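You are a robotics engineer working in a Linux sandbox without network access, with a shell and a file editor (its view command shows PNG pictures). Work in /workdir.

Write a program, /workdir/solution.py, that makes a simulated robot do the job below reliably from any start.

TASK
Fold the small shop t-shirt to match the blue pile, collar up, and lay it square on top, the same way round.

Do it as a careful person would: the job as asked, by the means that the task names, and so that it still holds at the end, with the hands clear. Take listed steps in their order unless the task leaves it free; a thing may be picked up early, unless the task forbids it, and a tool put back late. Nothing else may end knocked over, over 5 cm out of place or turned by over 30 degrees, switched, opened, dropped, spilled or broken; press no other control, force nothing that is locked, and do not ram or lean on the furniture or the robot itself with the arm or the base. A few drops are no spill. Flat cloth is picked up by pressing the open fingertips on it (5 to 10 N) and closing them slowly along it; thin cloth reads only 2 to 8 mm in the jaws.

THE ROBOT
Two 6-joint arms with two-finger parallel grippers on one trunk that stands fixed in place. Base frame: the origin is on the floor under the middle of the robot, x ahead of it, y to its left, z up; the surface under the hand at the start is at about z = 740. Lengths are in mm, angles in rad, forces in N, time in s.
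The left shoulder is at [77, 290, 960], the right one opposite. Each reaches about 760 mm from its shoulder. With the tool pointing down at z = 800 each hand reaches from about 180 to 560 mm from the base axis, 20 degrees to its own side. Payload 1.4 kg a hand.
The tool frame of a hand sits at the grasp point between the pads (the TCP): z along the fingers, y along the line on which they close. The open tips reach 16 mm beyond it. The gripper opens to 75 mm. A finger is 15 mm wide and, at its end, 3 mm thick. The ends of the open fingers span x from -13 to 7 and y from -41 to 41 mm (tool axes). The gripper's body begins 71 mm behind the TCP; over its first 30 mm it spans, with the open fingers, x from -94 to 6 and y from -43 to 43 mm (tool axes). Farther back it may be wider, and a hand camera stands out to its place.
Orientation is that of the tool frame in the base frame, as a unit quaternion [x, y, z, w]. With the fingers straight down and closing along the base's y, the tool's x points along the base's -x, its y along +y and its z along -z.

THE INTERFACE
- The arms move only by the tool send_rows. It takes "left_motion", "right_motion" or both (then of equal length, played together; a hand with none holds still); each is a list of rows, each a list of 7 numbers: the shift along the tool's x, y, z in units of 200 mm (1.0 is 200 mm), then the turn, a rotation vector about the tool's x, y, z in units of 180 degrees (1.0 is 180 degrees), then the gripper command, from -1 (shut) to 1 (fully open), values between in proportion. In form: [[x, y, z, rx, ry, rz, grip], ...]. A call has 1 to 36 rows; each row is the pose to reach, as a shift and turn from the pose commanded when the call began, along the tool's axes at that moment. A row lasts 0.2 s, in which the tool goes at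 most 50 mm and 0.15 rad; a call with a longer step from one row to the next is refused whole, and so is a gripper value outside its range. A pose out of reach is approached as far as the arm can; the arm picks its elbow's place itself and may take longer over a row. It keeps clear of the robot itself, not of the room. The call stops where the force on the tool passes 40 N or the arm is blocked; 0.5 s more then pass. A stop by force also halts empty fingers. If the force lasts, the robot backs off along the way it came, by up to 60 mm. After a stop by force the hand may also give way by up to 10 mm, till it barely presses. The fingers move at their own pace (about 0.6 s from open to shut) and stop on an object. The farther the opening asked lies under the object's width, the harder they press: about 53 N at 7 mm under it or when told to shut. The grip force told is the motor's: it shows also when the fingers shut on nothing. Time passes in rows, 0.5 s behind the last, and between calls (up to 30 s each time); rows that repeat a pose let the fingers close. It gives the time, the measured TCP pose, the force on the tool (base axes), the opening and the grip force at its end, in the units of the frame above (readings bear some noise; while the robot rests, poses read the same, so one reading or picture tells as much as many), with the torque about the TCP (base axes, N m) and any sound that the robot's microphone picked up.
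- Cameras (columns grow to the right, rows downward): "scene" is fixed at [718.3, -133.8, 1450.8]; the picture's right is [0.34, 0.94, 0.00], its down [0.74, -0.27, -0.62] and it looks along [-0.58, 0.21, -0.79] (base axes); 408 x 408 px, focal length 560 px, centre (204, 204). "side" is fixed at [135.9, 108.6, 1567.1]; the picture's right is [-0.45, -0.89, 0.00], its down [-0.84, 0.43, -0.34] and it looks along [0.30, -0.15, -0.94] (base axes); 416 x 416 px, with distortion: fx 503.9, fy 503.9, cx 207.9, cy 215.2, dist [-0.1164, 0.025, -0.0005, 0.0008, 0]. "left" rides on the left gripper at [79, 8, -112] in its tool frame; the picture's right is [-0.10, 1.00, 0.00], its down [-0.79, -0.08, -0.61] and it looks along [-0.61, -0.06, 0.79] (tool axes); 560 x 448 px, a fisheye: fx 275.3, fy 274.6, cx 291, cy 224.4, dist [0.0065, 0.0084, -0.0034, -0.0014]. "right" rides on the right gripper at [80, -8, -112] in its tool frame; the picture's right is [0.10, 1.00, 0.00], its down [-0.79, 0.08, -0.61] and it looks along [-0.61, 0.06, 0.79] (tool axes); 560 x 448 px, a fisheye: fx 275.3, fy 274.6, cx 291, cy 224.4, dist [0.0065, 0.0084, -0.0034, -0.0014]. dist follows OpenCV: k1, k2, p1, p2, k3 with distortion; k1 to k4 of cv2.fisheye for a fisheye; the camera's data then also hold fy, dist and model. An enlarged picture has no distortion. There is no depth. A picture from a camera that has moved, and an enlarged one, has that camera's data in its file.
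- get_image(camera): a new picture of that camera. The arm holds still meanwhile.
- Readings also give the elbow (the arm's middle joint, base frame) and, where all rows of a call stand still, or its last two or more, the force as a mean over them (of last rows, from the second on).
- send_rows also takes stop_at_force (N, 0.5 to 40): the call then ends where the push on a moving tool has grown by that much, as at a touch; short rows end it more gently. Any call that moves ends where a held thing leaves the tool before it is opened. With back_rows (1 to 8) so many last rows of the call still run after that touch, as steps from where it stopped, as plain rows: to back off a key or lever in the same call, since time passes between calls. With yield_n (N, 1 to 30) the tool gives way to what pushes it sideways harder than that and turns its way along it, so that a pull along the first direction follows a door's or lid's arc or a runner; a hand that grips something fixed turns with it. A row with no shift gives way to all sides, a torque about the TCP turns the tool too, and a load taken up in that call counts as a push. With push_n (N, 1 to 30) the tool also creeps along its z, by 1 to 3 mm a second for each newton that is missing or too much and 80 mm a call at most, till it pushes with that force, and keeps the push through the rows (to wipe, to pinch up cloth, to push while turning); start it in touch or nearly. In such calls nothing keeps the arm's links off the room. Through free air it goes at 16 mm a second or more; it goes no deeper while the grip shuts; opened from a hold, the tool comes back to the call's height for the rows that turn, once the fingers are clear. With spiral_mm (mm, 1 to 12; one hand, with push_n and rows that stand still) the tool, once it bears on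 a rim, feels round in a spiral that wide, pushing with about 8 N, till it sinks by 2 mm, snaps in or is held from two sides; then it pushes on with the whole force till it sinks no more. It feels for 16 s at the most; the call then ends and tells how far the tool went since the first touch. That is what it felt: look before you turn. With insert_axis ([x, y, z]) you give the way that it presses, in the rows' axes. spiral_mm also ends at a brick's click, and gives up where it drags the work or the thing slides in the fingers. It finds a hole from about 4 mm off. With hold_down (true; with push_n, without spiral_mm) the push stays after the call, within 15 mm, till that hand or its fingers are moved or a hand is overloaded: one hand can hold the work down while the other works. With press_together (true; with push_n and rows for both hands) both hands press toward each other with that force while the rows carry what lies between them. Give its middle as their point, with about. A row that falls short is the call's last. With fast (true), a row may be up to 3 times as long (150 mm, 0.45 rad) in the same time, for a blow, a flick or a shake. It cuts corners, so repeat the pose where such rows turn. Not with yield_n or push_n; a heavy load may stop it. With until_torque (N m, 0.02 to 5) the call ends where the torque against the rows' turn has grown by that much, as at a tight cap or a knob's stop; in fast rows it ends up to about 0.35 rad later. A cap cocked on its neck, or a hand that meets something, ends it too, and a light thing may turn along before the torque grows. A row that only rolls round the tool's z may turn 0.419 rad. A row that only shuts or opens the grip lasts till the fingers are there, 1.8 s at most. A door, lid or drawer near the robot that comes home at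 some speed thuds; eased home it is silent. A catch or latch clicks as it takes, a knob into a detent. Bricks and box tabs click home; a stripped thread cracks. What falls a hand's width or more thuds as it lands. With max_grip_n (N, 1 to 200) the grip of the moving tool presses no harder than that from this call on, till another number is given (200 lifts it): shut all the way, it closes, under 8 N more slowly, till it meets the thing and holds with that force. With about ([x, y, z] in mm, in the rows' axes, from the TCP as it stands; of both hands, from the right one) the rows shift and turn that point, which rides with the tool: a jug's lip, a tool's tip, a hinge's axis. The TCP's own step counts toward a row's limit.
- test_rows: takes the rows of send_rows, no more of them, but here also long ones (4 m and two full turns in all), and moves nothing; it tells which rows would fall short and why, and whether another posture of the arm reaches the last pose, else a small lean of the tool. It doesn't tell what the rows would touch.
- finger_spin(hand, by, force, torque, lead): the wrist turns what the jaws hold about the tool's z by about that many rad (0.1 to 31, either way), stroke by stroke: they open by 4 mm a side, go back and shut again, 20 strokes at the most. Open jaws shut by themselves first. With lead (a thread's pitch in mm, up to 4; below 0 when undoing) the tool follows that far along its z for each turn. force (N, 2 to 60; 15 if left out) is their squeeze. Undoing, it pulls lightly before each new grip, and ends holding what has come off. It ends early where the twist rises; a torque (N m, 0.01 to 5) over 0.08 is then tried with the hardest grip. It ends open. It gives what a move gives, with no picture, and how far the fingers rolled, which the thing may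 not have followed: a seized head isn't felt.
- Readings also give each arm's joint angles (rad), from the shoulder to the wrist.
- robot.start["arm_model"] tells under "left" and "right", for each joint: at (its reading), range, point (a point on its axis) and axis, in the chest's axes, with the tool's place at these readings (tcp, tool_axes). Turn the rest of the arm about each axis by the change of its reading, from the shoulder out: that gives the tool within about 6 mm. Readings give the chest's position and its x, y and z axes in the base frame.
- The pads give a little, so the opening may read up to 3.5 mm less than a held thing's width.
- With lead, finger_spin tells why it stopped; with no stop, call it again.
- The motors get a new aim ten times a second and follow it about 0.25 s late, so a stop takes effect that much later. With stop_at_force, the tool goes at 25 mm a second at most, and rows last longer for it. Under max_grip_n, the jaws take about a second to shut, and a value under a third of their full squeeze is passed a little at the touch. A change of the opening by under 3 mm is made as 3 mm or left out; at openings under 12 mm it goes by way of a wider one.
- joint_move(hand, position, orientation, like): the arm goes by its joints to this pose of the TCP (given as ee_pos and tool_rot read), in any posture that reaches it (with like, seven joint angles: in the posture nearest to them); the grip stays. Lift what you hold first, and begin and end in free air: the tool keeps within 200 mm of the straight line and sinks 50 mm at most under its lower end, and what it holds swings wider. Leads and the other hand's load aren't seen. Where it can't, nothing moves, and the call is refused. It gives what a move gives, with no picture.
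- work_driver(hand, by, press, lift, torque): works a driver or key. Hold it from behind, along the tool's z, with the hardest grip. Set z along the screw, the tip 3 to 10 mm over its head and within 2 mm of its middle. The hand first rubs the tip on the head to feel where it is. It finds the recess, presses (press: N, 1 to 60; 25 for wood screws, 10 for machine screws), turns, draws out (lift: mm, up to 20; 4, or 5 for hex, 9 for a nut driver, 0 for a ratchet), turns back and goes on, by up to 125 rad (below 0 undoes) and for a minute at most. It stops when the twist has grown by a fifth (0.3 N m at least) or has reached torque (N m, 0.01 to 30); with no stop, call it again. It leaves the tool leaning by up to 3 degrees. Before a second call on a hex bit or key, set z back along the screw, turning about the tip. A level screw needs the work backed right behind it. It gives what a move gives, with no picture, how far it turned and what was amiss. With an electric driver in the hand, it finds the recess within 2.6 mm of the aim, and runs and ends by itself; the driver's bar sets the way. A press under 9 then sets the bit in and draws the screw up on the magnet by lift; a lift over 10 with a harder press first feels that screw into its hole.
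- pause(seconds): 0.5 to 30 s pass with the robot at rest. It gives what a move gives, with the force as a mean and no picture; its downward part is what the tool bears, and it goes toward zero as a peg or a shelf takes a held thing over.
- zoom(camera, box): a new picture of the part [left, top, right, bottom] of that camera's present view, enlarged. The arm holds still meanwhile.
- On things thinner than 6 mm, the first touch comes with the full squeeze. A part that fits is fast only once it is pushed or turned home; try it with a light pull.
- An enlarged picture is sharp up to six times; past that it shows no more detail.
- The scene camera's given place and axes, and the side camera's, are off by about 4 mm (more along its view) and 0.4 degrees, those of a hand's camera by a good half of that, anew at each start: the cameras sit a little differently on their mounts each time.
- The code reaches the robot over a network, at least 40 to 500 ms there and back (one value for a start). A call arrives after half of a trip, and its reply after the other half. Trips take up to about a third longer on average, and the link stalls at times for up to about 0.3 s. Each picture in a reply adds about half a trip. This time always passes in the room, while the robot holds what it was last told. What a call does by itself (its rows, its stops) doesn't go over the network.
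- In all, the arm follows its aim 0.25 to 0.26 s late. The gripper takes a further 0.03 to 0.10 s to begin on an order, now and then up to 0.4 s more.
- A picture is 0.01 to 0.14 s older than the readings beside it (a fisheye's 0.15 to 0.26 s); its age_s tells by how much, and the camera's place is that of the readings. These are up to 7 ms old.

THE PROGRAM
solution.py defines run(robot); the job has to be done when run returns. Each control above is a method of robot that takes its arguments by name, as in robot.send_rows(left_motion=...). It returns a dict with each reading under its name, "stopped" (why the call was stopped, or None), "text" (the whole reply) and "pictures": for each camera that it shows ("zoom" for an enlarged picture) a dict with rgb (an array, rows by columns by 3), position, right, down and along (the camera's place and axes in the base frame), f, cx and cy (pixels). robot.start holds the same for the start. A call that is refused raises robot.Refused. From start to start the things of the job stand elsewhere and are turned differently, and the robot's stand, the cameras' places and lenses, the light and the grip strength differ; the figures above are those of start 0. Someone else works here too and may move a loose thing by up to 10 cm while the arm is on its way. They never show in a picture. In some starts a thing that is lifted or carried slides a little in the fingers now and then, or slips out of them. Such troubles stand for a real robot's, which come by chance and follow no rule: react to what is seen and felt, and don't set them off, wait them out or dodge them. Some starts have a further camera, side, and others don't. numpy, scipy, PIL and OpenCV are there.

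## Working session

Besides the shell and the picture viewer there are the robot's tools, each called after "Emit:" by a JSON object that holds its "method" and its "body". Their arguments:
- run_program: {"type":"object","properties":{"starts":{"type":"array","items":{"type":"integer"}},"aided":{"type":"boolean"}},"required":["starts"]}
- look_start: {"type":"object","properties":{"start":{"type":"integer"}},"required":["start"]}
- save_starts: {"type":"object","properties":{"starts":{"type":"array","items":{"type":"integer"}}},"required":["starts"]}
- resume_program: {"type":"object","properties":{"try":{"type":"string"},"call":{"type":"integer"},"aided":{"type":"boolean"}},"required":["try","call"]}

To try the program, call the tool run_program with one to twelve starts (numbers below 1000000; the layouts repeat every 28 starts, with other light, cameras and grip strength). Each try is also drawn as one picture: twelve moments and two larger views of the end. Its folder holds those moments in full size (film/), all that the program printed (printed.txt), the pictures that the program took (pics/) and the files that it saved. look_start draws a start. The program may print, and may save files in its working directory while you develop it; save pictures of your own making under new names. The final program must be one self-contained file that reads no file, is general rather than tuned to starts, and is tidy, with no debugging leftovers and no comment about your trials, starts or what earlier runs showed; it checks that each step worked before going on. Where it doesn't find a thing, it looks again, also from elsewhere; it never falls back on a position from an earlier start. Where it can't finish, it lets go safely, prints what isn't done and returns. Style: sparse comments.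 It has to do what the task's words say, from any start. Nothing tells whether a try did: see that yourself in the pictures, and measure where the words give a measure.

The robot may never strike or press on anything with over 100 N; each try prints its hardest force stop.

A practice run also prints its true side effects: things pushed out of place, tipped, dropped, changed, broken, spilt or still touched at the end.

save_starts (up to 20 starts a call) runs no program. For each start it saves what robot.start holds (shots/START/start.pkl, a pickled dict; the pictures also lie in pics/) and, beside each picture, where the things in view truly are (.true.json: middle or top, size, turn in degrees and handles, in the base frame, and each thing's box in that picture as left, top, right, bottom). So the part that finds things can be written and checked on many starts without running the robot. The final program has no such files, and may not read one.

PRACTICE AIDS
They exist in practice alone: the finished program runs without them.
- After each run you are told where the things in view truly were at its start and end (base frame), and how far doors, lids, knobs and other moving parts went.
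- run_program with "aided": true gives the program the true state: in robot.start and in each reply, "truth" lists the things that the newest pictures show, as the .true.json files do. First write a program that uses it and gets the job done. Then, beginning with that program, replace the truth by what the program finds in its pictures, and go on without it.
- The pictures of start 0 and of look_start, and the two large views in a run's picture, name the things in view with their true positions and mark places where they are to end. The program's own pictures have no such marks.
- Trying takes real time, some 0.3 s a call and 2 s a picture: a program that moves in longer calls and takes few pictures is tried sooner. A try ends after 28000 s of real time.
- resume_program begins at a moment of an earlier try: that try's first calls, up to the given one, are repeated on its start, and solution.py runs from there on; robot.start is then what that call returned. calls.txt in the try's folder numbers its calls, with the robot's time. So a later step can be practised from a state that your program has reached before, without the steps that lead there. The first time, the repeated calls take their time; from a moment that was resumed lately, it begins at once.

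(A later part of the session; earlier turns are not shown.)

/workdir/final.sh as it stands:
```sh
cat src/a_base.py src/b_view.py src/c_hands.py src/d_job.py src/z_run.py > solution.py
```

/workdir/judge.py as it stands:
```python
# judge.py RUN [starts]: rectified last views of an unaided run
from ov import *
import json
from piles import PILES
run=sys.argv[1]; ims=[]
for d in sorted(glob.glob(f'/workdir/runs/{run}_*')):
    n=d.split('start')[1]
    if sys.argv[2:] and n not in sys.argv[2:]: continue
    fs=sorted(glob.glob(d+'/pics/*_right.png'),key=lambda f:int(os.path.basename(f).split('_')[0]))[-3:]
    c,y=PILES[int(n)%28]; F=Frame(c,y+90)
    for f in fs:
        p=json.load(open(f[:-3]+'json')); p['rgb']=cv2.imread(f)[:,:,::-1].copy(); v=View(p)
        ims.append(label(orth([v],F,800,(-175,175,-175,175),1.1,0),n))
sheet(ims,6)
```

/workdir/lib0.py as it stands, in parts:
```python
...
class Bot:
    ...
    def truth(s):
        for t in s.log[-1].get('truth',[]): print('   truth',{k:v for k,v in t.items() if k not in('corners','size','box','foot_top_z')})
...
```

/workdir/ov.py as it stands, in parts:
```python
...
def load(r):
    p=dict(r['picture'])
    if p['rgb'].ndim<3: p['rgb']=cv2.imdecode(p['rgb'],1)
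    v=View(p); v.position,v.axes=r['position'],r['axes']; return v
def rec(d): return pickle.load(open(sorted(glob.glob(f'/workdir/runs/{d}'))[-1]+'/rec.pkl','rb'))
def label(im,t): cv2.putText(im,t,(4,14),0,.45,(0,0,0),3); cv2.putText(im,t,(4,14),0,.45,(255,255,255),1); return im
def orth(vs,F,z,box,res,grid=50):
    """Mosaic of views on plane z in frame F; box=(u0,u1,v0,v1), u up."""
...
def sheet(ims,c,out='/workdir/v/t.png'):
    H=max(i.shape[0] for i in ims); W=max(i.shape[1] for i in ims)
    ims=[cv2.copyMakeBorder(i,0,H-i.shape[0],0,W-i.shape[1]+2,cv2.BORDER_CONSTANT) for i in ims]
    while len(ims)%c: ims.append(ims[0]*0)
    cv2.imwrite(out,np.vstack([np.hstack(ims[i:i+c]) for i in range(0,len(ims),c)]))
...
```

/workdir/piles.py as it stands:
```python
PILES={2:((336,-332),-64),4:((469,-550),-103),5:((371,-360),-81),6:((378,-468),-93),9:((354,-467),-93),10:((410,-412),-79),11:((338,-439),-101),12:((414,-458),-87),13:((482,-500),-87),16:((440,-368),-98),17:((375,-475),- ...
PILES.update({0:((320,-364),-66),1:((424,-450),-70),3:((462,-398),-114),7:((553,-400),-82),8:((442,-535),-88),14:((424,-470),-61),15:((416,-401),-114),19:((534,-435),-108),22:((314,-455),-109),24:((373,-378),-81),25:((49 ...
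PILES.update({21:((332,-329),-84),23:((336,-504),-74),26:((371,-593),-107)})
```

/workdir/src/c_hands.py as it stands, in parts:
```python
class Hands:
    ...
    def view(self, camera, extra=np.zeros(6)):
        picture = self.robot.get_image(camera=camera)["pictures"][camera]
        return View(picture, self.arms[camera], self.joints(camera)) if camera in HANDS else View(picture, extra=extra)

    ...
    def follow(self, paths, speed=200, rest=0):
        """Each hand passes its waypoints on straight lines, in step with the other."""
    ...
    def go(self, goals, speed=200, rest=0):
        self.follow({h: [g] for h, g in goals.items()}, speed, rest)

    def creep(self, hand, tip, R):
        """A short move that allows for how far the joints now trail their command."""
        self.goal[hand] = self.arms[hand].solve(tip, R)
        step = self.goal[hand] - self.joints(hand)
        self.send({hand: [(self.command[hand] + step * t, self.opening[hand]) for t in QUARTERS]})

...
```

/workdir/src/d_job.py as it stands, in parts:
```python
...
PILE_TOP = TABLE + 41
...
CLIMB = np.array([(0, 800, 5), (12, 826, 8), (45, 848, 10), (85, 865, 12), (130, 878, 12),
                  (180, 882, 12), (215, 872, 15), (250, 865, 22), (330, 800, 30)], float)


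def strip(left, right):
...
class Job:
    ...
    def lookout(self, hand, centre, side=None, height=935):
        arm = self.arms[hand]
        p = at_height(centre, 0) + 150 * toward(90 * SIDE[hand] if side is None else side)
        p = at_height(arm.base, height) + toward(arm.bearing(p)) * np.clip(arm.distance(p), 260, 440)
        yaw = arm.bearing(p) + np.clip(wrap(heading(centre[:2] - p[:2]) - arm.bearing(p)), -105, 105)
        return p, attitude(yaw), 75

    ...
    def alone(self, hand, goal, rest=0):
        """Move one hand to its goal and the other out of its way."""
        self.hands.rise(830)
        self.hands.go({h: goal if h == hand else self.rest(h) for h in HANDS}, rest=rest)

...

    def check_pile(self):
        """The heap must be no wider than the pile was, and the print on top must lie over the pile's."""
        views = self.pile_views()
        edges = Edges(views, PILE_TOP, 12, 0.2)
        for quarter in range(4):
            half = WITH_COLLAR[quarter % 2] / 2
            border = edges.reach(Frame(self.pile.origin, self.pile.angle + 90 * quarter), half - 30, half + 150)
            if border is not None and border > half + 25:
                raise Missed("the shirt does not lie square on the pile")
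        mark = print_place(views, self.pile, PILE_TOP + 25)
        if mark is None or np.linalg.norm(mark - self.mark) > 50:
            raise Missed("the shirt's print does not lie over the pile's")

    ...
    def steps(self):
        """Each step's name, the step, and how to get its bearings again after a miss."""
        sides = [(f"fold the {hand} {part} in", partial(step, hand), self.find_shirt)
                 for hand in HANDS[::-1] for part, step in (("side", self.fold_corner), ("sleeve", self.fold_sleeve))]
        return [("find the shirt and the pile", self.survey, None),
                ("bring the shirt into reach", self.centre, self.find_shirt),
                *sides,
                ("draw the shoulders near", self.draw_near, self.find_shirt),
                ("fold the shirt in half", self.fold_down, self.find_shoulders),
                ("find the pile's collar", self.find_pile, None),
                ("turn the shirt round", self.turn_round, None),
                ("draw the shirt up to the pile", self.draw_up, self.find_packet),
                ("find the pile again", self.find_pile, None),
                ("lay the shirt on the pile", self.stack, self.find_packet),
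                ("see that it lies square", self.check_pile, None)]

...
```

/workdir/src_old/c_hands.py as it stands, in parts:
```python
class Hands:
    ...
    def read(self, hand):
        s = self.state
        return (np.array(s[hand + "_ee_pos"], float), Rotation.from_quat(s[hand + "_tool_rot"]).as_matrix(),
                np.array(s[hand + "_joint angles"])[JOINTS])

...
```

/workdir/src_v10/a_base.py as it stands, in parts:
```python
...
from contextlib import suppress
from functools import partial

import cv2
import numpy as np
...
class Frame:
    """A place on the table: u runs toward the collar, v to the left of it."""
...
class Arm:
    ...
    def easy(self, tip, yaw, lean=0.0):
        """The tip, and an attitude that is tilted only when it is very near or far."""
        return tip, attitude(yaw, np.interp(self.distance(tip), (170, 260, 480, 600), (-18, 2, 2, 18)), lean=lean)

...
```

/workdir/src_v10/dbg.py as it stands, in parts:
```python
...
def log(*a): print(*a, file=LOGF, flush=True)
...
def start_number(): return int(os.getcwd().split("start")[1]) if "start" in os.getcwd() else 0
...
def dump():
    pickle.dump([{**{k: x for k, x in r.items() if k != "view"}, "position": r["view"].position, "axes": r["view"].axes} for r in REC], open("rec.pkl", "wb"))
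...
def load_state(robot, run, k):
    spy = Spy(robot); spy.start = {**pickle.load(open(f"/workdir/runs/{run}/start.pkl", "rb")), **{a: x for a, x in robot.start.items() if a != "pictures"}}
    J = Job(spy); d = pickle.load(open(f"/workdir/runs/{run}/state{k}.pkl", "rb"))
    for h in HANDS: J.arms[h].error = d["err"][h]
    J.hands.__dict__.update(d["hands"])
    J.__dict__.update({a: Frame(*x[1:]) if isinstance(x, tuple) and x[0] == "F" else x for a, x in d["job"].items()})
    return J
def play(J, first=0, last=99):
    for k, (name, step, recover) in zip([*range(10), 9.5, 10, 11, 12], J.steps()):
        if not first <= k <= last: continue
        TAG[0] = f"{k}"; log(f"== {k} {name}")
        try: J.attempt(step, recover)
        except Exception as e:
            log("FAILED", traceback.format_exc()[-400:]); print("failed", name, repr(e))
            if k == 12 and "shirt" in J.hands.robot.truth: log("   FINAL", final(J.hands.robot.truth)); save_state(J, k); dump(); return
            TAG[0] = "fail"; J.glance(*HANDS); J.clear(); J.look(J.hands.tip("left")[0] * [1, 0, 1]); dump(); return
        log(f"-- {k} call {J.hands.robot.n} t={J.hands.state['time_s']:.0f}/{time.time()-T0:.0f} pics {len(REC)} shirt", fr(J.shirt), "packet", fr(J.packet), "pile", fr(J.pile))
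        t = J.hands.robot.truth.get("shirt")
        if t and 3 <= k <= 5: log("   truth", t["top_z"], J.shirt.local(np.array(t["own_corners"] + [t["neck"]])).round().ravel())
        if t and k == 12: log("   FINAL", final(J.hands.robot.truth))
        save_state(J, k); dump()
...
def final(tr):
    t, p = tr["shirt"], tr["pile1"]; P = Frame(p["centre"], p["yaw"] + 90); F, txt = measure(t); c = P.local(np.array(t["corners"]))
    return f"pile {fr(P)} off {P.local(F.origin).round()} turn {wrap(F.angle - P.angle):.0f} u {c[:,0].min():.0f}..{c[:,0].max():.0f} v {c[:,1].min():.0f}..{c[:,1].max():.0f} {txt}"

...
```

Emit:
{"method": "resume_program", "body": {"try": "078_start682", "call": 253, "aided": true}}

```text
start 682: the program ran to its end; ended at 422 s after 20 calls; force stops 0; side effects: none; picture: runs/084_start682/film.png
truly, at the start (base frame, mm): small shop t-shirt middle [530.0, 65.0, 742.0], its own corners (two of the hem, then the upper outer ends) [[292.0, -145.0, 742.0], [252.0, 218.0, 743.0], [626.0, 352.0, 743.0], [686.0, -194.0, 743.0]], the middle of its top edge [753.0, 90.0, 742.0], 100% lying open
truly, at the end (base frame, mm): small shop t-shirt middle [407.0, -421.0, 794.0], its own corners (two of the hem, then the upper outer ends) [[506.0, -376.0, 796.0], [477.0, -437.0, 783.0], [444.0, -449.0, 797.0], [443.0, -444.0, 809.0]], the middle of its top edge [517.0, -391.0, 790.0], 27% lying open; folded blue t-shirt middle [411.0, -412.0, 771.0], turned -79.0 degrees; folded blue t-shirt middle [422.0, -399.0, 750.0], turned -81.0 degrees
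```

```bash
cd /workdir && cat > pv.py <<'EOF'
from ov import *
ims=[]
for a in sys.argv[2:]:
    d,ks=a.split(':'); R=rec(d)
    for k in ks.split(','):
        r=R[int(k)]; p=r['truth']['pile1']; F=Frame(p['centre'],p['yaw']+90)
        ims.append(label(orth([load(r)],F,800,(-165,165,-165,165),.8,0),d+' '+r['tag']))
sheet(ims,int(sys.argv[1]))
EOF
cat runs/083_start674/log.txt runs/084_start682/log.txt | grep -v creep | sed -E 's/true.*size/size/; s/hem.*z /z /' | cut -c1-150; python3 pv.py 4 081_start674:0,1 083_start674:0,1 082_start682:0,1 084_start682:0,1
```

```text
  pat #1 t=437/8 r tip=[ 244. -323.  794.] err=[-1.  3.  8.] cmd=[ 1. -3. -8.] rerr=[ 1.  1. -0.] F=[ 1. -2.  1.] w=43.2
     up #2 t=439/17 r tip=[ 243. -324.  832.] err=[-2.  2. -8.] cmd=[ 2. -2.  8.] rerr=[ 1.  0. -0.] F=[ 0. -0. -1.] w=43.2
  pat #3 t=441/20 r tip=[ 280. -409.  794.] err=[-2. -1.  8.] cmd=[ 2.  1. -8.] rerr=[-1.  0. -0.] F=[ 0. -0.  3.] w=43.2
     up #4 t=442/29 r tip=[ 280. -408.  832.] err=[-2. -0. -8.] cmd=[2. 0. 8.] rerr=[-1.  0. -0.] F=[ 0.  1. -0.] w=43.2
  pat #5 t=444/32 r tip=[ 316. -396.  793.] err=[-1. -3.  7.] cmd=[ 1.  3. -7.] rerr=[-1.  0.  0.] F=[ 0. -1.  1.] w=43.2
     up #6 t=445/40 r tip=[ 316. -395.  833.] err=[-1. -2. -7.] cmd=[1. 2. 7.] rerr=[-1.  0.  0.] F=[-1. -0. -3.] w=43.2
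  pat #7 t=447/43 r tip=[ 278. -310.  792.] err=[-2.  1.  6.] cmd=[ 2. -1. -6.] rerr=[1. 0. 0.] F=[ 1. -1.  1.] w=43.2
     up #8 t=449/51 r tip=[ 280. -310.  834.] err=[-1.  1. -6.] cmd=[ 1. -1.  6.] rerr=[ 1. -0.  0.] F=[-1. -0. -1.] w=43.2
b pile (336,-332)@26.0 off [5. 8.] turn 5 u -106..109 v -103..117 size 206x204 neck [110. -16.] z 794 top 821
  pat #11 t=455/59 r tip=[ 318. -295.  793.] err=[-1. -2.  7.] cmd=[ 1.  2. -7.] rerr=[-1.  0.  0.] F=[ 1. -1.  1.] w=43.9
     up #12 t=456/66 r tip=[ 318. -295.  834.] err=[-2. -2. -6.] cmd=[2. 2. 6.] rerr=[-1.  0.  0.] F=[ 0. -1. -2.] w=43.9
  pat #13 t=458/69 r tip=[ 352. -376.  793.] err=[-5. -1.  7.] cmd=[ 5.  1. -7.] rerr=[-1.  1. -1.] F=[-0.  1.  1.] w=43.8
     up #14 t=460/77 r tip=[ 352. -375.  831.] err=[-4. -0. -9.] cmd=[4. 0. 9.] rerr=[-1.  1. -0.] F=[-1.  0. -1.] w=43.9
  pat #15 t=461/80 r tip=[ 398. -357.  794.] err=[-4. -2.  8.] cmd=[ 4.  2. -8.] rerr=[-1.  0.  0.] F=[-0.  0.  2.] w=43.8
     up #16 t=462/87 r tip=[ 403. -357.  830.] err=[  1.  -2. -10.] cmd=[-1.  2. 10.] rerr=[-1.  0.  0.] F=[-1. -0. -2.] w=43.9
  pat #17 t=464/90 r tip=[ 363. -274.  795.] err=[-2. -1.  9.] cmd=[ 2.  1. -9.] rerr=[-0.  0.  0.] F=[ 0. -0.  1.] w=43.8
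     up #18 t=465/98 r tip=[ 368. -273.  833.] err=[ 3. -0. -7.] cmd=[-3.  0.  7.] rerr=[-0. -0.  0.] F=[ 1. -2. -2.] w=43.9
c pile (336,-332)@26.0 off [5. 7.] turn 4 u -106..109 v -103..117 size 206x205 neck [111. -15.] z 793 top 816
  pat #1 t=396/6 r tip=[ 314. -381.  794.] err=[-5. -1.  8.] cmd=[ 5.  1. -8.] rerr=[-0.  1.  0.] F=[ 0. -1.  4.] w=43.7
     up #2 t=397/13 r tip=[ 319. -382.  831.] err=[ 0. -2. -9.] cmd=[-0.  2.  9.] rerr=[-0.  0.  0.] F=[-1.  1. -2.] w=43.7
  pat #3 t=399/16 r tip=[ 330. -470.  795.] err=[-3. -1.  9.] cmd=[ 3.  1. -9.] rerr=[-0.  0. -0.] F=[0. 1. 2.] w=43.7
     up #4 t=400/22 r tip=[ 334. -471.  830.] err=[  2.  -2. -10.] cmd=[-2.  2. 10.] rerr=[-1. -0. -0.] F=[-0.  0. -2.] w=43.7
  pat #5 t=402/27 r tip=[ 368. -466.  796.] err=[-1. -2. 10.] cmd=[  1.   2. -10.] rerr=[-0.  0.  0.] F=[-1. -0.  2.] w=43.7
     up #6 t=403/34 r tip=[ 372. -467.  830.] err=[  2.  -4. -10.] cmd=[-2.  4. 10.] rerr=[-0.  0.  0.] F=[-2. -1. -1.] w=43.7
  pat #7 t=404/38 r tip=[ 355. -376.  794.] err=[-2. -2.  8.] cmd=[ 2.  2. -8.] rerr=[0. 0. 0.] F=[ 1. -1.  2.] w=43.7
     up #8 t=406/45 r tip=[ 359. -377.  829.] err=[  2.  -2. -11.] cmd=[-2.  2. 11.] rerr=[ 0. -0.  0.] F=[ 0. -0. -2.] w=43.7
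b pile (411,-412)@11.0 off [-3. -4.] turn 2 u -116..107 v -108..94 size 218x193 neck [110.   0.] z 795 top 823
  pat #11 t=410/51 r tip=[ 395. -369.  796.] err=[-5. -0. 10.] cmd=[  5.   0. -10.] rerr=[-0.  0.  0.] F=[-0. -0.  2.] w=43.7
     up #12 t=411/59 r tip=[ 399. -369.  829.] err=[ -0.  -1. -11.] cmd=[ 0.  1. 11.] rerr=[-0. -0.  0.] F=[ 0. -1. -1.] w=43.7
  pat #13 t=413/62 r tip=[ 411. -458.  798.] err=[-1. -0. 12.] cmd=[  1.   0. -12.] rerr=[-0. -0. -0.] F=[-0.  0.  1.] w=43.7
     up #14 t=414/69 r tip=[ 410. -458.  827.] err=[ -3.  -0. -13.] cmd=[ 3.  0. 13.] rerr=[-0.  0. -0.] F=[ 0.  1. -1.] w=43.7
  pat #15 t=415/73 r tip=[ 463. -454.  802.] err=[ 1. -4. 16.] cmd=[ -1.   4. -16.] rerr=[-0. -1.  0.] F=[ 1. -0.  2.] w=43.7
     up #16 t=416/80 r tip=[ 458. -452.  823.] err=[ -4.  -2. -17.] cmd=[ 4.  2. 17.] rerr=[0. 1. 0.] F=[-0. -0. -2.] w=43.7
  pat #17 t=418/84 r tip=[ 450. -361.  800.] err=[ 1.  0. 14.] cmd=[ -1.  -0. -14.] rerr=[ 0. -0.  0.] F=[-0. -0.  2.] w=43.7
     up #18 t=419/90 r tip=[ 449. -362.  825.] err=[  0.  -0. -15.] cmd=[-0.  0. 15.] rerr=[0. 1. 0.] F=[-0. -0. -2.] w=43.7
c pile (411,-412)@11.0 off [-3. -4.] turn 2 u -117..107 v -108..94 size 219x194 neck [111.   0.] z 794 top 819
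```

View /workdir/v/t.png

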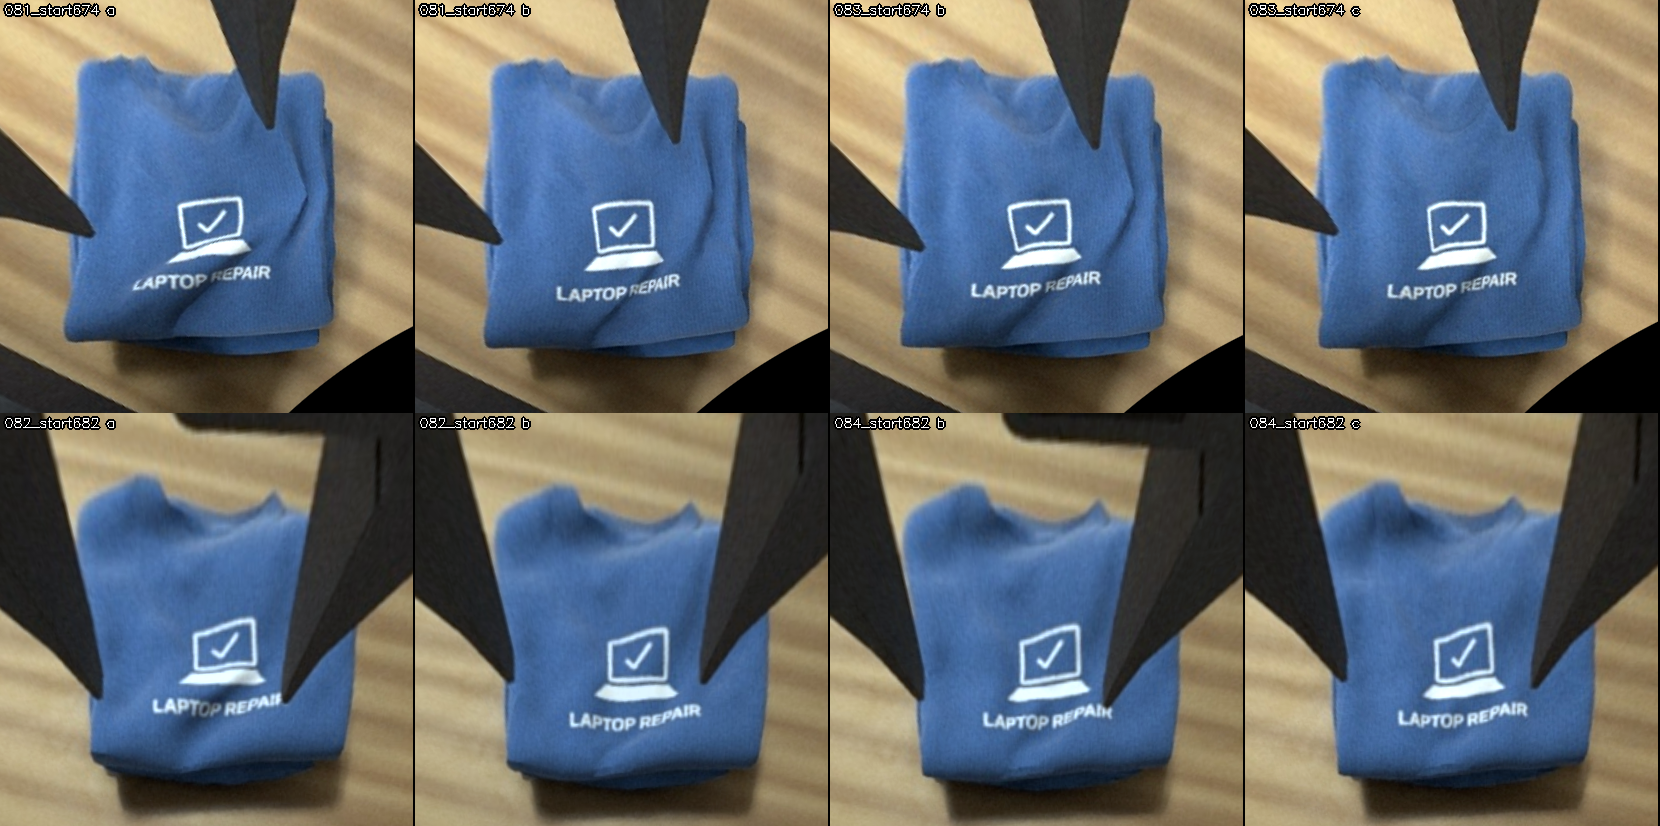

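```bash
cd /workdir && python3 - <<'EOF'
def sub(f,a,b):
    s=open(f).read(); assert s.count(a)==1,(f,a,s.count(a)); open(f,'w').write(s.replace(a,b))
sub('src/d_job.py','''    def check_pile(self):''','''    def pat_flat(self):
        """Press the wrinkles down, from the fold to the collar, without dragging the cloth."""
        H, hand = self.hands, "right"
        for u, v in PATS:
            above, near, down = (self.arms[hand].easy(self.pile(u, v, PILE_TOP + z), self.pile.angle)
                                 for z in (80, 50, 9))
            H.follow({hand: [(*above, 44), near]})
            H.creep(hand, *down)
            H.go({hand: above})

    def check_pile(self):''')
sub('src/d_job.py','''                ("see that it lies square"''','''                ("pat it smooth", self.pat_flat, None),
                ("see that it lies square"''')
sub('src/d_job.py','''(330, 800, 30)], float)
''','''(330, 800, 30)], float)
PATS = [(u, v) for u in (-76, -36, 8, 56) for v in (45, -45)]
''')
sub('src/dbg.py','9.5, 10, 11, 12]','9.5, 10, 11, 11.5, 12]')
EOF
cat > src/g7.py <<'EOF'

def run(robot):
    J = load_state(robot, f"078_start{start_number()}", 12); H = J.hands; hand = "right"; arm = J.arms[hand]; P = J.pile
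    def snap(tag):
        TAG[0] = tag
        J.alone(hand, J.lookout(hand, P(0, 0), 180, 930), rest=1); H.view(hand)
        log(tag, final(H.robot.truth), np.array(H.robot.truth["shirt"]["corners"])[:, 2])
    J.pat_flat(); snap("one")
    PATS[:] = [(-92, 0), (-56, 0), (-56, -60), (-14, -60), (-14, 0), (32, 0), (32, -60), (32, 60), (82, 60), (82, -60), (70, 0)]
    J.pat_flat(); snap("two")
    dump()
EOF
python3 build.py g7
```

```text
(no output)
```

Emit:
{"method": "resume_program", "body": {"try": "078_start674", "call": 266, "aided": true}}

```text
start 674: the program ran to its end; ended at 532 s after 61 calls; force stops 0; side effects: none; picture: runs/085_start674/film.png
truly, at the start (base frame, mm): small shop t-shirt middle [491.0, 86.0, 742.0], its own corners (two of the hem, then the upper outer ends) [[321.0, -181.0, 742.0], [182.0, 156.0, 743.0], [504.0, 389.0, 743.0], [714.0, -119.0, 743.0]], the middle of its top edge [698.0, 172.0, 742.0], 100% lying open; folded blue t-shirt middle [336.0, -332.0, 771.0], turned -64.0 degrees; folded blue t-shirt middle [343.0, -324.0, 750.0], turned -67.0 degrees
truly, at the end (base frame, mm): small shop t-shirt middle [336.0, -327.0, 793.0], its own corners (two of the hem, then the upper outer ends) [[406.0, -240.0, 791.0], [435.0, -326.0, 783.0], [382.0, -309.0, 786.0], [357.0, -355.0, 791.0]], the middle of its top edge [441.0, -280.0, 785.0], 28% lying open; folded blue t-shirt middle [336.0, -332.0, 771.0], turned -64.0 degrees; folded blue t-shirt middle [343.0, -324.0, 750.0], turned -67.0 degrees
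```

Emit:
{"method": "resume_program", "body": {"try": "078_start682", "call": 253, "aided": true}}

```text
start 682: the program ran to its end; ended at 481 s after 61 calls; force stops 0; side effects: none; picture: runs/086_start682/film.png
truly, at the start (base frame, mm): small shop t-shirt middle [530.0, 65.0, 742.0], its own corners (two of the hem, then the upper outer ends) [[292.0, -145.0, 742.0], [252.0, 218.0, 743.0], [626.0, 352.0, 743.0], [686.0, -194.0, 743.0]], the middle of its top edge [753.0, 90.0, 742.0], 100% lying open
truly, at the end (base frame, mm): small shop t-shirt middle [406.0, -420.0, 793.0], its own corners (two of the hem, then the upper outer ends) [[505.0, -376.0, 795.0], [478.0, -438.0, 783.0], [444.0, -449.0, 797.0], [442.0, -442.0, 807.0]], the middle of its top edge [517.0, -388.0, 787.0], 27% lying open; folded blue t-shirt middle [411.0, -412.0, 771.0], turned -79.0 degrees; folded blue t-shirt middle [422.0, -399.0, 750.0], turned -81.0 degrees
```

```bash
cd /workdir && cat runs/085_start674/log.txt runs/086_start682/log.txt | sed -E 's/true.*size/size/; s/hem.*z /z /' | cut -c1-150 | tr '\n' ' ' | sed 's/  creep//g; s/one /\none /g; s/two /\ntwo /g'; python3 pv.py 3 081_start674:0 085_start674:0,1 082_start682:0 086_start682:0,1
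```

```text
 [-2.  0. -0.]   [ 1. -0.  2.]   [1. 1. 1.]   [0. 1. 1.]   [ 1. -0.  0.]   [-0. -0.  0.]   [-1.  1.  1.]   [ 0. -1. -1.]  
one pile (336,-332)@26.0 off [5. 7.] turn 5 u -111..110 v -103..117 size 211x202 neck [112. -16.] z 793 top 815 [804. 787. 784. 775.]  [-2.  0. -0.]   [ 0. -0. -1.]   [-3. -0.  0.]   [-2.  0. -1.]   [-0. -1. -1.]   [-0. -0. -0.]   [-2. -1. -1.]   [-3. -0. -0.]   [-3. -1. -1.]   [-1.  0.  1.]   [-2. -0.  3.]  
two pile (336,-332)@26.0 off [6. 7.] turn 5 u -111..115 v -103..117 size 214x203 neck [111. -15.] z 793 top 813 [803. 786. 785. 775.]  [-0. -1.  3.]   [-1. -0.  2.]   [0. 0. 2.]   [ 0. -1.  4.]   [0. 1. 3.]   [1. 0. 5.]   [-1.  0.  4.]   [ 3. -1.  7.]  
one pile (411,-412)@11.0 off [-3. -4.] turn 2 u -116..106 v -107..95 size 218x193 neck [111.   1.] z 794 top 818 [796. 790. 784. 792.]  [1. 0. 3.]   [-2.  0.  1.]   [-0.  0.  3.]   [-0. -0.  3.]   [ 2. -1.  5.]   [ 0. -1.  6.]   [ 2. -1.  8.]   [5. 0. 6.]   [-2. -1.  3.]   [-2. -1.  4.]   [ 7. -1. 12.]  
two pile (411,-412)@11.0 off [-3. -3.] turn 2 u -116..108 v -106..95 size 219x192 neck [111.   2.] z 793 top 816 [795. 790. 784. 793.] 
```

View /workdir/v/t.png

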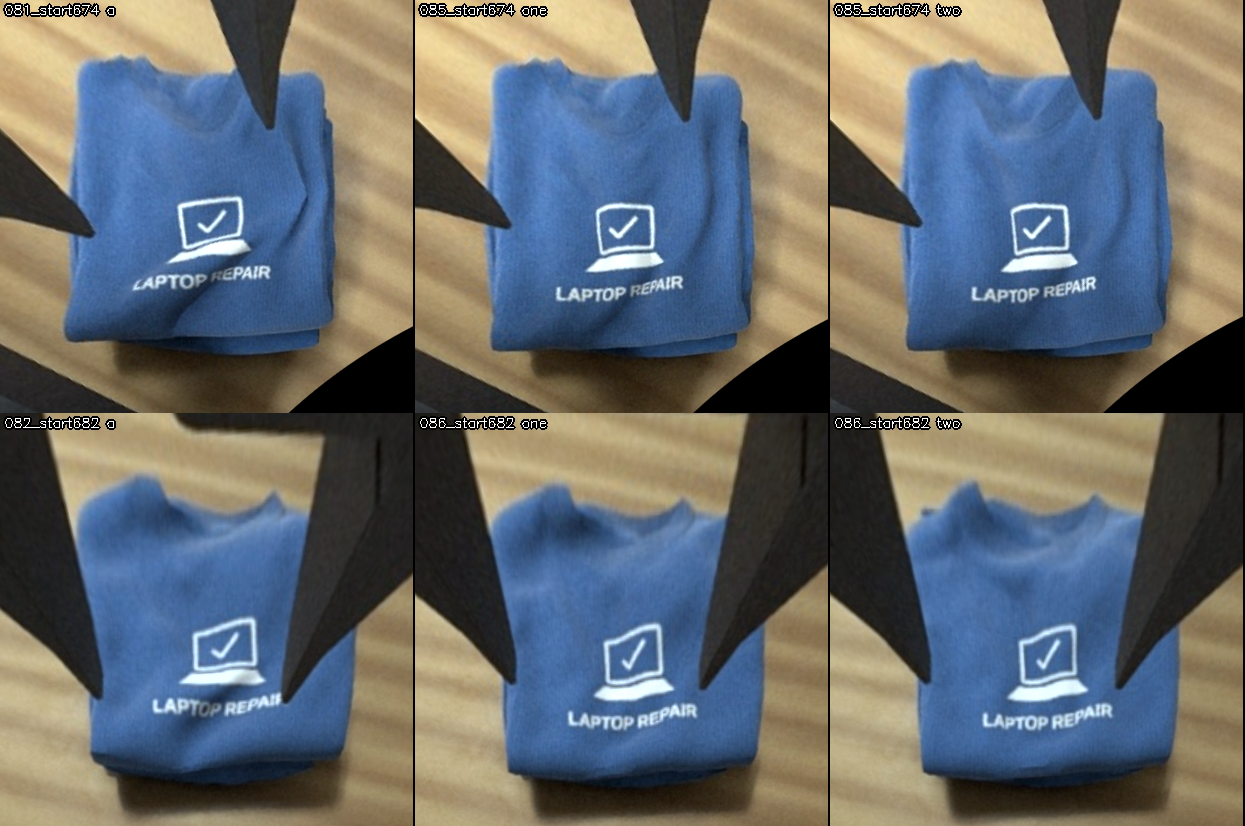

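```bash
cd /workdir && python3 - <<'EOF'
def sub(f,a,b):
    s=open(f).read(); assert s.count(a)==1,(f,a,s.count(a)); open(f,'w').write(s.replace(a,b))
sub('src/d_job.py','''PATS = [(u, v) for u in (-76, -36, 8, 56) for v in (45, -45)]
''','''PATS = [*product((-76, -36, 8, 56), (45, -45)), (-92, 0), *product((-56, -14, 32, 80), (60, 0, -60))]
''')
sub('src/a_base.py','''from functools import partial
''','''from functools import partial
from itertools import product
''')
EOF
python3 build.py f1; cat /tmp/ls; time sh dryall.sh; for s in $(cat /tmp/ls); do awk -v s=$s '/^== 11.5/{k=1} /^== 12/{k=0} k&&/strain|>>/{print s,$0}' /tmp/dry$s.txt | head -2; done; grep -c "^-- 12" /tmp/dry*.txt | grep -v ":1"
```

```text
0 1 2 3 5 6 7 8 10 11 12 14 15 16 17 18 19 21 22 23 24 26
7   strain 7.7 [ 567. -443.  861.] q [-15.  59.  40.  66.  87. -23.]
7   strain 7.7 [ 567. -443.  861.] q [-15.  59.  40.  66.  87. -23.]
8   strain 6.8 [ 500. -577.  861.] q [-31.  59.  40.  68.  86. -33.]
8   strain 6.8 [ 500. -577.  861.] q [-31.  59.  40.  68.  86. -33.]
19   strain 9.8 [ 601. -410.  861.] q [-11.  59.  40.  60.  91.   6.]
19   strain 7.9 [ 601. -410.  831.] q [-11.  63.  40.  58.  91.   6.]
26   strain 7.6 [ 430. -674.  861.] q [-44.  59.  40.  67.  86. -27.]
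26   strain 7.6 [ 430. -674.  861.] q [-44.  59.  40.  67.  86. -27.]
real	2m27.555s
user	3m47.848s
sys	0m2.069s
```

```bash
cd /workdir && sh final.sh && awk 'length>120' solution.py | wc -l && python3 -c "import ast;ast.parse(open('solution.py').read())" && cp solution.py final_087.py && cp -r src src_v11 && diff final_080.py solution.py
```

```text
0
3a4
> from itertools import product
661a663
> PATS = [*product((-76, -36, 8, 56), (45, -45)), (-92, 0), *product((-56, -14, 32, 80), (60, 0, -60))]
1059a1062,1071
>     def pat_flat(self):
>         """Press the wrinkles down, from the fold to the collar, without dragging the cloth."""
>         H, hand = self.hands, "right"
>         for u, v in PATS:
>             above, near, down = (self.arms[hand].easy(self.pile(u, v, PILE_TOP + z), self.pile.angle)
>                                  for z in (80, 50, 9))
>             H.follow({hand: [(*above, 44), near]})
>             H.creep(hand, *down)
>             H.go({hand: above})
> 
1098a1111
>                 ("pat it smooth", self.pat_flat, None),
```

Emit:
{"method": "run_program", "body": {"starts": [728,729,734,735,736,739,741,743,748,749,750,754]}}

```text
start 728: the program ran to its end; ended at 483 s after 317 calls; force stops 0; side effects: none; picture: runs/087_start728/film.png
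truly, at the start (base frame, mm): small shop t-shirt middle [484.0, 32.0, 742.0], its own corners (two of the hem, then the upper outer ends) [[255.0, -188.0, 742.0], [200.0, 172.0, 743.0], [568.0, 322.0, 743.0], [651.0, -220.0, 743.0]], the middle of its top edge [705.0, 66.0, 742.0], 100% lying open; folded blue t-shirt middle [320.0, -361.0, 771.0], turned -67.0 degrees; folded blue t-shirt middle [328.0, -352.0, 750.0], turned -69.0 degrees
truly, at the end (base frame, mm): small shop t-shirt middle [323.0, -380.0, 791.0], its own corners (two of the hem, then the upper outer ends) [[418.0, -310.0, 794.0], [424.0, -362.0, 794.0], [371.0, -466.0, 784.0], [375.0, -374.0, 790.0]], the middle of its top edge [424.0, -329.0, 791.0], 29% lying open; folded blue t-shirt middle [320.0, -361.0, 771.0], turned -67.0 degrees; folded blue t-shirt middle [328.0, -352.0, 750.0], turned -69.0 degrees; red pack middle [413.0, 820.0, 751.0], turned 0.0 degrees
The shirt lies folded on the pile.

start 729: the program ran to its end; ended at 526 s after 334 calls; force stops 0; side effects: none; picture: runs/087_start729/film.png
truly, at the start (base frame, mm): small shop t-shirt middle [505.0, -23.0, 742.0], its own corners (two of the hem, then the upper outer ends) [[236.0, -192.0, 742.0], [255.0, 172.0, 743.0], [646.0, 244.0, 743.0], [617.0, -304.0, 743.0]], the middle of its top edge [729.0, -35.0, 742.0], 100% lying open; folded blue t-shirt middle [424.0, -450.0, 771.0], turned -70.0 degrees; folded blue t-shirt middle [433.0, -438.0, 750.0], turned -73.0 degrees
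truly, at the end (base frame, mm): small shop t-shirt middle [429.0, -458.0, 792.0], its own corners (two of the hem, then the upper outer ends) [[522.0, -377.0, 788.0], [538.0, -472.0, 783.0], [480.0, -502.0, 792.0], [460.0, -493.0, 800.0]], the middle of its top edge [537.0, -417.0, 783.0], 28% lying open; folded blue t-shirt middle [424.0, -450.0, 771.0], turned -70.0 degrees; folded blue t-shirt middle [433.0, -438.0, 750.0], turned -73.0 degrees; red pack middle [463.0, 770.0, 751.0], turned 0.0 degrees
The shirt lies folded on the pile.

start 734: the program ran to its end; ended at 501 s after 305 calls; force stops 0; side effects: none; picture: runs/087_start734/film.png
truly, at the start (base frame, mm): small shop t-shirt middle [479.0, -37.0, 742.0], its own corners (two of the hem, then the upper outer ends) [[249.0, -255.0, 742.0], [195.0, 106.0, 743.0], [564.0, 253.0, 743.0], [645.0, -290.0, 743.0]], the middle of its top edge [700.0, -4.0, 742.0], 100% lying open; folded blue t-shirt middle [378.0, -466.0, 771.0], turned -93.0 degrees; folded blue t-shirt middle [387.0, -465.0, 750.0], turned -96.0 degrees
truly, at the end (base frame, mm): small shop t-shirt middle [381.0, -469.0, 793.0], its own corners (two of the hem, then the upper outer ends) [[493.0, -444.0, 796.0], [478.0, -505.0, 785.0], [413.0, -504.0, 790.0], [374.0, -368.0, 796.0]], the middle of its top edge [492.0, -473.0, 789.0], 27% lying open; folded blue t-shirt middle [378.0, -466.0, 771.0], turned -93.0 degrees; folded blue t-shirt middle [387.0, -465.0, 750.0], turned -96.0 degrees; red pack middle [463.0, 720.0, 751.0], turned 0.0 degrees; laptop charger middle [348.0, 815.0, 753.0], turned -90.0 degrees; blue mouse middle [433.0, 815.0, 754.0], turned -90.0 degrees
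The shirt lies folded on the pile.

start 735: the program ran to its end; ended at 504 s after 331 calls; force stops 0; side effects: none; picture: runs/087_start735/film.png
truly, at the start (base frame, mm): small shop t-shirt middle [520.0, 143.0, 742.0], its own corners (two of the hem, then the upper outer ends) [[287.0, -73.0, 742.0], [238.0, 289.0, 743.0], [608.0, 433.0, 743.0], [683.0, -111.0, 743.0]], the middle of its top edge [742.0, 174.0, 742.0], 100% lying open; folded blue t-shirt middle [554.0, -400.0, 771.0], turned -82.0 degrees; folded blue t-shirt middle [565.0, -389.0, 750.0], turned -85.0 degrees
truly, at the end (base frame, mm): small shop t-shirt middle [562.0, -398.0, 792.0], its own corners (two of the hem, then the upper outer ends) [[673.0, -359.0, 790.0], [656.0, -462.0, 783.0], [589.0, -473.0, 790.0], [547.0, -406.0, 787.0]], the middle of its top edge [678.0, -401.0, 778.0], 28% lying open; folded blue t-shirt middle [554.0, -400.0, 771.0], turned -82.0 degrees; folded blue t-shirt middle [565.0, -389.0, 750.0], turned -85.0 degrees
The shirt lies folded on the pile.

start 736: the program ran to its end; ended at 445 s after 304 calls; force stops 0; side effects: none; picture: runs/087_start736/film.png
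truly, at the start (base frame, mm): small shop t-shirt middle [479.0, -76.0, 742.0], its own corners (two of the hem, then the upper outer ends) [[306.0, -341.0, 742.0], [171.0, -3.0, 743.0], [495.0, 226.0, 743.0], [699.0, -283.0, 743.0]], the middle of its top edge [687.0, 8.0, 742.0], 100% lying open; folded blue t-shirt middle [442.0, -534.0, 771.0], turned -88.0 degrees; folded blue t-shirt middle [451.0, -528.0, 750.0], turned -90.0 degrees
truly, at the end (base frame, mm): small shop t-shirt middle [429.0, -543.0, 792.0], its own corners (two of the hem, then the upper outer ends) [[542.0, -495.0, 791.0], [541.0, -565.0, 786.0], [427.0, -543.0, 786.0], [441.0, -571.0, 794.0]], the middle of its top edge [543.0, -550.0, 790.0], 28% lying open; folded blue t-shirt middle [442.0, -534.0, 771.0], turned -88.0 degrees; folded blue t-shirt middle [451.0, -528.0, 750.0], turned -90.0 degrees; red pack middle [413.0, 720.0, 751.0], turned 0.0 degrees; laptop charger middle [298.0, 815.0, 753.0], turned -90.0 degrees; blue mouse middle [383.0, 815.0, 754.0], turned -90.0 degrees
The shirt lies folded on the pile.

start 739: the program ran to its end; ended at 539 s after 311 calls; force stops 0; side effects: none; picture: runs/087_start739/film.png
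truly, at the start (base frame, mm): small shop t-shirt middle [453.0, 64.0, 742.0], its own corners (two of the hem, then the upper outer ends) [[181.0, -100.0, 742.0], [206.0, 264.0, 743.0], [598.0, 330.0, 743.0], [561.0, -218.0, 743.0]], the middle of its top edge [676.0, 49.0, 742.0], 100% lying open; folded blue t-shirt middle [338.0, -439.0, 771.0], turned -101.0 degrees; folded blue t-shirt middle [348.0, -442.0, 750.0], turned -103.0 degrees
truly, at the end (base frame, mm): small shop t-shirt middle [345.0, -439.0, 792.0], its own corners (two of the hem, then the upper outer ends) [[466.0, -424.0, 791.0], [417.0, -508.0, 783.0], [364.0, -525.0, 797.0], [375.0, -463.0, 794.0]], the middle of its top edge [461.0, -433.0, 796.0], 28% lying open; folded blue t-shirt middle [338.0, -439.0, 771.0], turned -101.0 degrees; folded blue t-shirt middle [348.0, -442.0, 750.0], turned -103.0 degrees
The shirt lies folded on the pile.

start 741: the program ran to its end; ended at 571 s after 306 calls; force stops 0; side effects: none; picture: runs/087_start741/film.png
truly, at the start (base frame, mm): small shop t-shirt middle [500.0, -27.0, 742.0], its own corners (two of the hem, then the upper outer ends) [[272.0, -248.0, 742.0], [215.0, 112.0, 743.0], [582.0, 265.0, 743.0], [669.0, -278.0, 743.0]], the middle of its top edge [721.0, 9.0, 742.0], 100% lying open
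truly, at the end (base frame, mm): small shop t-shirt middle [479.0, -504.0, 792.0], its own corners (two of the hem, then the upper outer ends) [[593.0, -473.0, 799.0], [573.0, -548.0, 784.0], [489.0, -616.0, 774.0], [493.0, -421.0, 791.0]], the middle of its top edge [589.0, -485.0, 801.0], 29% lying open; folded blue t-shirt middle [482.0, -499.0, 771.0], turned -88.0 degrees; folded blue t-shirt middle [491.0, -493.0, 750.0], turned -90.0 degrees; red pack middle [463.0, 770.0, 751.0], turned 0.0 degrees
The shirt lies folded on the pile.

start 743: the program ran to its end; ended at 528 s after 348 calls; force stops 0; side effects: none; picture: runs/087_start743/film.png
truly, at the start (base frame, mm): small shop t-shirt middle [480.0, 123.0, 742.0], its own corners (two of the hem, then the upper outer ends) [[205.0, -36.0, 742.0], [237.0, 328.0, 743.0], [630.0, 386.0, 743.0], [582.0, -161.0, 743.0]], the middle of its top edge [703.0, 104.0, 742.0], 100% lying open; folded blue t-shirt middle [416.0, -401.0, 771.0], turned -114.0 degrees; folded blue t-shirt middle [426.0, -396.0, 750.0], turned -116.0 degrees
truly, at the end (base frame, mm): small shop t-shirt middle [409.0, -393.0, 794.0], its own corners (two of the hem, then the upper outer ends) [[542.0, -401.0, 796.0], [479.0, -450.0, 783.0], [392.0, -398.0, 786.0], [438.0, -317.0, 790.0]], the middle of its top edge [503.0, -436.0, 794.0], 26% lying open; folded blue t-shirt middle [416.0, -401.0, 771.0], turned -114.0 degrees; folded blue t-shirt middle [426.0, -396.0, 750.0], turned -116.0 degrees
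The shirt lies folded on the pile.

start 748: the program ran to its end; ended at 503 s after 332 calls; force stops 0; side effects: none; picture: runs/087_start748/film.png
truly, at the start (base frame, mm): small shop t-shirt middle [470.0, 20.0, 742.0], its own corners (two of the hem, then the upper outer ends) [[272.0, -228.0, 742.0], [169.0, 122.0, 743.0], [514.0, 319.0, 743.0], [669.0, -208.0, 743.0]], the middle of its top edge [685.0, 83.0, 742.0], 100% lying open; folded blue t-shirt middle [379.0, -460.0, 771.0], turned -61.0 degrees; folded blue t-shirt middle [385.0, -451.0, 750.0], turned -63.0 degrees
truly, at the end (base frame, mm): small shop t-shirt middle [384.0, -472.0, 792.0], its own corners (two of the hem, then the upper outer ends) [[467.0, -402.0, 793.0], [478.0, -448.0, 794.0], [396.0, -431.0, 790.0], [403.0, -499.0, 795.0]], the middle of its top edge [486.0, -429.0, 784.0], 27% lying open; folded blue t-shirt middle [379.0, -460.0, 771.0], turned -61.0 degrees; folded blue t-shirt middle [385.0, -451.0, 750.0], turned -63.0 degrees; red pack middle [413.0, 820.0, 751.0], turned 0.0 degrees
The shirt lies folded on the pile.

start 749: the program ran to its end; ended at 586 s after 335 calls; force stops 0; side effects: none; picture: runs/087_start749/film.png
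truly, at the start (base frame, mm): small shop t-shirt middle [520.0, 116.0, 742.0], its own corners (two of the hem, then the upper outer ends) [[341.0, -146.0, 742.0], [213.0, 196.0, 743.0], [543.0, 418.0, 743.0], [735.0, -96.0, 743.0]], the middle of its top edge [730.0, 195.0, 742.0], 100% lying open; folded blue t-shirt middle [332.0, -329.0, 771.0], turned -84.0 degrees; folded blue t-shirt middle [344.0, -320.0, 750.0], turned -86.0 degrees
truly, at the end (base frame, mm): small shop t-shirt middle [329.0, -331.0, 792.0], its own corners (two of the hem, then the upper outer ends) [[428.0, -286.0, 794.0], [424.0, -369.0, 783.0], [376.0, -346.0, 788.0], [348.0, -325.0, 787.0]], the middle of its top edge [438.0, -313.0, 783.0], 28% lying open; folded blue t-shirt middle [332.0, -329.0, 771.0], turned -84.0 degrees; folded blue t-shirt middle [344.0, -320.0, 750.0], turned -86.0 degrees
The shirt lies folded on the pile.

start 750: the program ran to its end; ended at 450 s after 285 calls; force stops 0; side effects: none; picture: runs/087_start750/film.png
truly, at the start (base frame, mm): small shop t-shirt middle [483.0, -17.0, 742.0], its own corners (two of the hem, then the upper outer ends) [[321.0, -290.0, 742.0], [172.0, 43.0, 743.0], [487.0, 285.0, 743.0], [711.0, -216.0, 743.0]], the middle of its top edge [688.0, 74.0, 742.0], 100% lying open; folded blue t-shirt middle [314.0, -455.0, 771.0], turned -109.0 degrees; folded blue t-shirt middle [324.0, -453.0, 750.0], turned -112.0 degrees
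truly, at the end (base frame, mm): small shop t-shirt middle [309.0, -454.0, 792.0], its own corners (two of the hem, then the upper outer ends) [[432.0, -463.0, 791.0], [398.0, -525.0, 791.0], [339.0, -412.0, 791.0], [321.0, -489.0, 794.0]], the middle of its top edge [414.0, -505.0, 789.0], 27% lying open; folded blue t-shirt middle [313.0, -457.0, 771.0], turned -110.0 degrees; folded blue t-shirt middle [324.0, -453.0, 750.0], turned -112.0 degrees; red pack middle [413.0, 770.0, 751.0], turned 0.0 degrees
The shirt lies folded on the pile.

start 754: the program ran to its end; ended at 473 s after 304 calls; force stops 0; side effects: none; picture: runs/087_start754/film.png
truly, at the start (base frame, mm): small shop t-shirt middle [492.0, -45.0, 742.0], its own corners (two of the hem, then the upper outer ends) [[275.0, -277.0, 742.0], [200.0, 80.0, 743.0], [559.0, 250.0, 743.0], [673.0, -288.0, 743.0]], the middle of its top edge [711.0, 1.0, 742.0], 100% lying open; folded blue t-shirt middle [371.0, -593.0, 771.0], turned -107.0 degrees; folded blue t-shirt middle [381.0, -593.0, 750.0], turned -109.0 degrees
truly, at the end (base frame, mm): small shop t-shirt middle [377.0, -598.0, 792.0], its own corners (two of the hem, then the upper outer ends) [[490.0, -597.0, 794.0], [469.0, -636.0, 786.0], [370.0, -691.0, 789.0], [393.0, -636.0, 795.0]], the middle of its top edge [489.0, -626.0, 782.0], 27% lying open; folded blue t-shirt middle [371.0, -593.0, 771.0], turned -107.0 degrees; folded blue t-shirt middle [381.0, -593.0, 750.0], turned -109.0 degrees; red pack middle [413.0, 720.0, 751.0], turned 0.0 degrees; laptop charger middle [298.0, 815.0, 753.0], turned -90.0 degrees; blue mouse middle [383.0, 815.0, 754.0], turned -90.0 degrees
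The shirt lies folded on the pile.
```

```bash
cd /workdir && echo "PILES.update({20:((379,-460),-61)})" >> piles.py && python3 judge.py 087; python3 - <<'EOF'
import numpy as np
D={728:((323,-380),(424,-329),(320,-361),-67,[(371,-466),(375,-374)],[(418,-310),(424,-362)]),
729:((429,-458),(537,-417),(424,-450),-70,[(480,-502),(460,-493)],[(522,-377),(538,-472)]),
734:((381,-469),(492,-473),(378,-466),-93,[(413,-504),(374,-368)],[(493,-444),(478,-505)]),
735:((562,-398),(678,-401),(554,-400),-82,[(589,-473),(547,-406)],[(673,-359),(656,-462)]),
736:((429,-543),(543,-550),(442,-534),-88,[(427,-543),(441,-571)],[(542,-495),(541,-565)]),
739:((345,-439),(461,-433),(338,-439),-101,[(364,-525),(375,-463)],[(466,-424),(417,-508)]),
741:((479,-504),(589,-485),(482,-499),-88,[(489,-616),(493,-421)],[(593,-473),(573,-548)]),
743:((409,-393),(503,-436),(416,-401),-114,[(392,-398),(438,-317)],[(542,-401),(479,-450)]),
748:((384,-472),(486,-429),(379,-460),-61,[(396,-431),(403,-499)],[(467,-402),(478,-448)]),
749:((329,-331),(438,-313),(332,-329),-84,[(376,-346),(348,-325)],[(428,-286),(424,-369)]),
750:((309,-454),(414,-505),(313,-457),-110,[(339,-412),(321,-489)],[(432,-463),(398,-525)]),
754:((377,-598),(489,-626),(371,-593),-107,[(370,-691),(393,-636)],[(490,-597),(469,-636)])}
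for k,(m,n,p,y,sl,hem) in D.items():
    a=np.radians(y+90); R=np.array([[np.cos(a),-np.sin(a)],[np.sin(a),np.cos(a)]]); L=lambda q:((np.array(q)-p)@R).round()
    print(k,'mid',L(m),'neck',L(n),'sleeves',L(sl).ravel(),'hem',L(hem).ravel())
EOF
```

```text
728 mid [ -5. -19.] neck [108. -11.] sleeves [   6. -117.   46.  -33.] hem [110.   9.  95. -42.]
729 mid [ 2. -9.] neck [117.  -8.] sleeves [ 35. -68.  19. -53.] hem [117.  35. 100. -60.]
734 mid [ 3. -3.] neck [114.  -1.] sleeves [ 37. -36.  -9.  98.] hem [114.  28. 102. -34.]
735 mid [8. 1.] neck [123. -18.] sleeves [ 24. -77.  -8.  -5.] hem [124.  24.  92. -76.]
736 mid [-13.  -9.] neck [100. -20.] sleeves [-15.  -8.  -2. -37.] hem [101.  35.  98. -34.]
739 mid [7. 1.] neck [120.  29.] sleeves [ 42. -79.  41. -16.] hem [123.  39.  91. -53.]
741 mid [-3. -5.] neck [107.  10.] sleeves [   3. -117.   14.   78.] hem [112.  22.  89. -52.]
743 mid [-10.   4.] neck [94.  3.] sleeves [-23.  -7. -14.  86.] hem [115.  51.  77. -19.]
748 mid [ -1. -13.] neck [109. -25.] sleeves [ 29.  17.   2. -46.] hem [105.   8.  92. -38.]
749 mid [-3. -2.] neck [107.   5.] sleeves [ 42. -22.  16.   2.] hem [100.  33.  87. -49.]
750 mid [-5.  1.] neck [111. -11.] sleeves [  9.  51.  18. -27.] hem [114.  35. 103. -35.]
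754 mid [ 7. -3.] neck [122.   3.] sleeves [ 28. -94.  34. -35.] hem [115.  31. 106. -12.]
```

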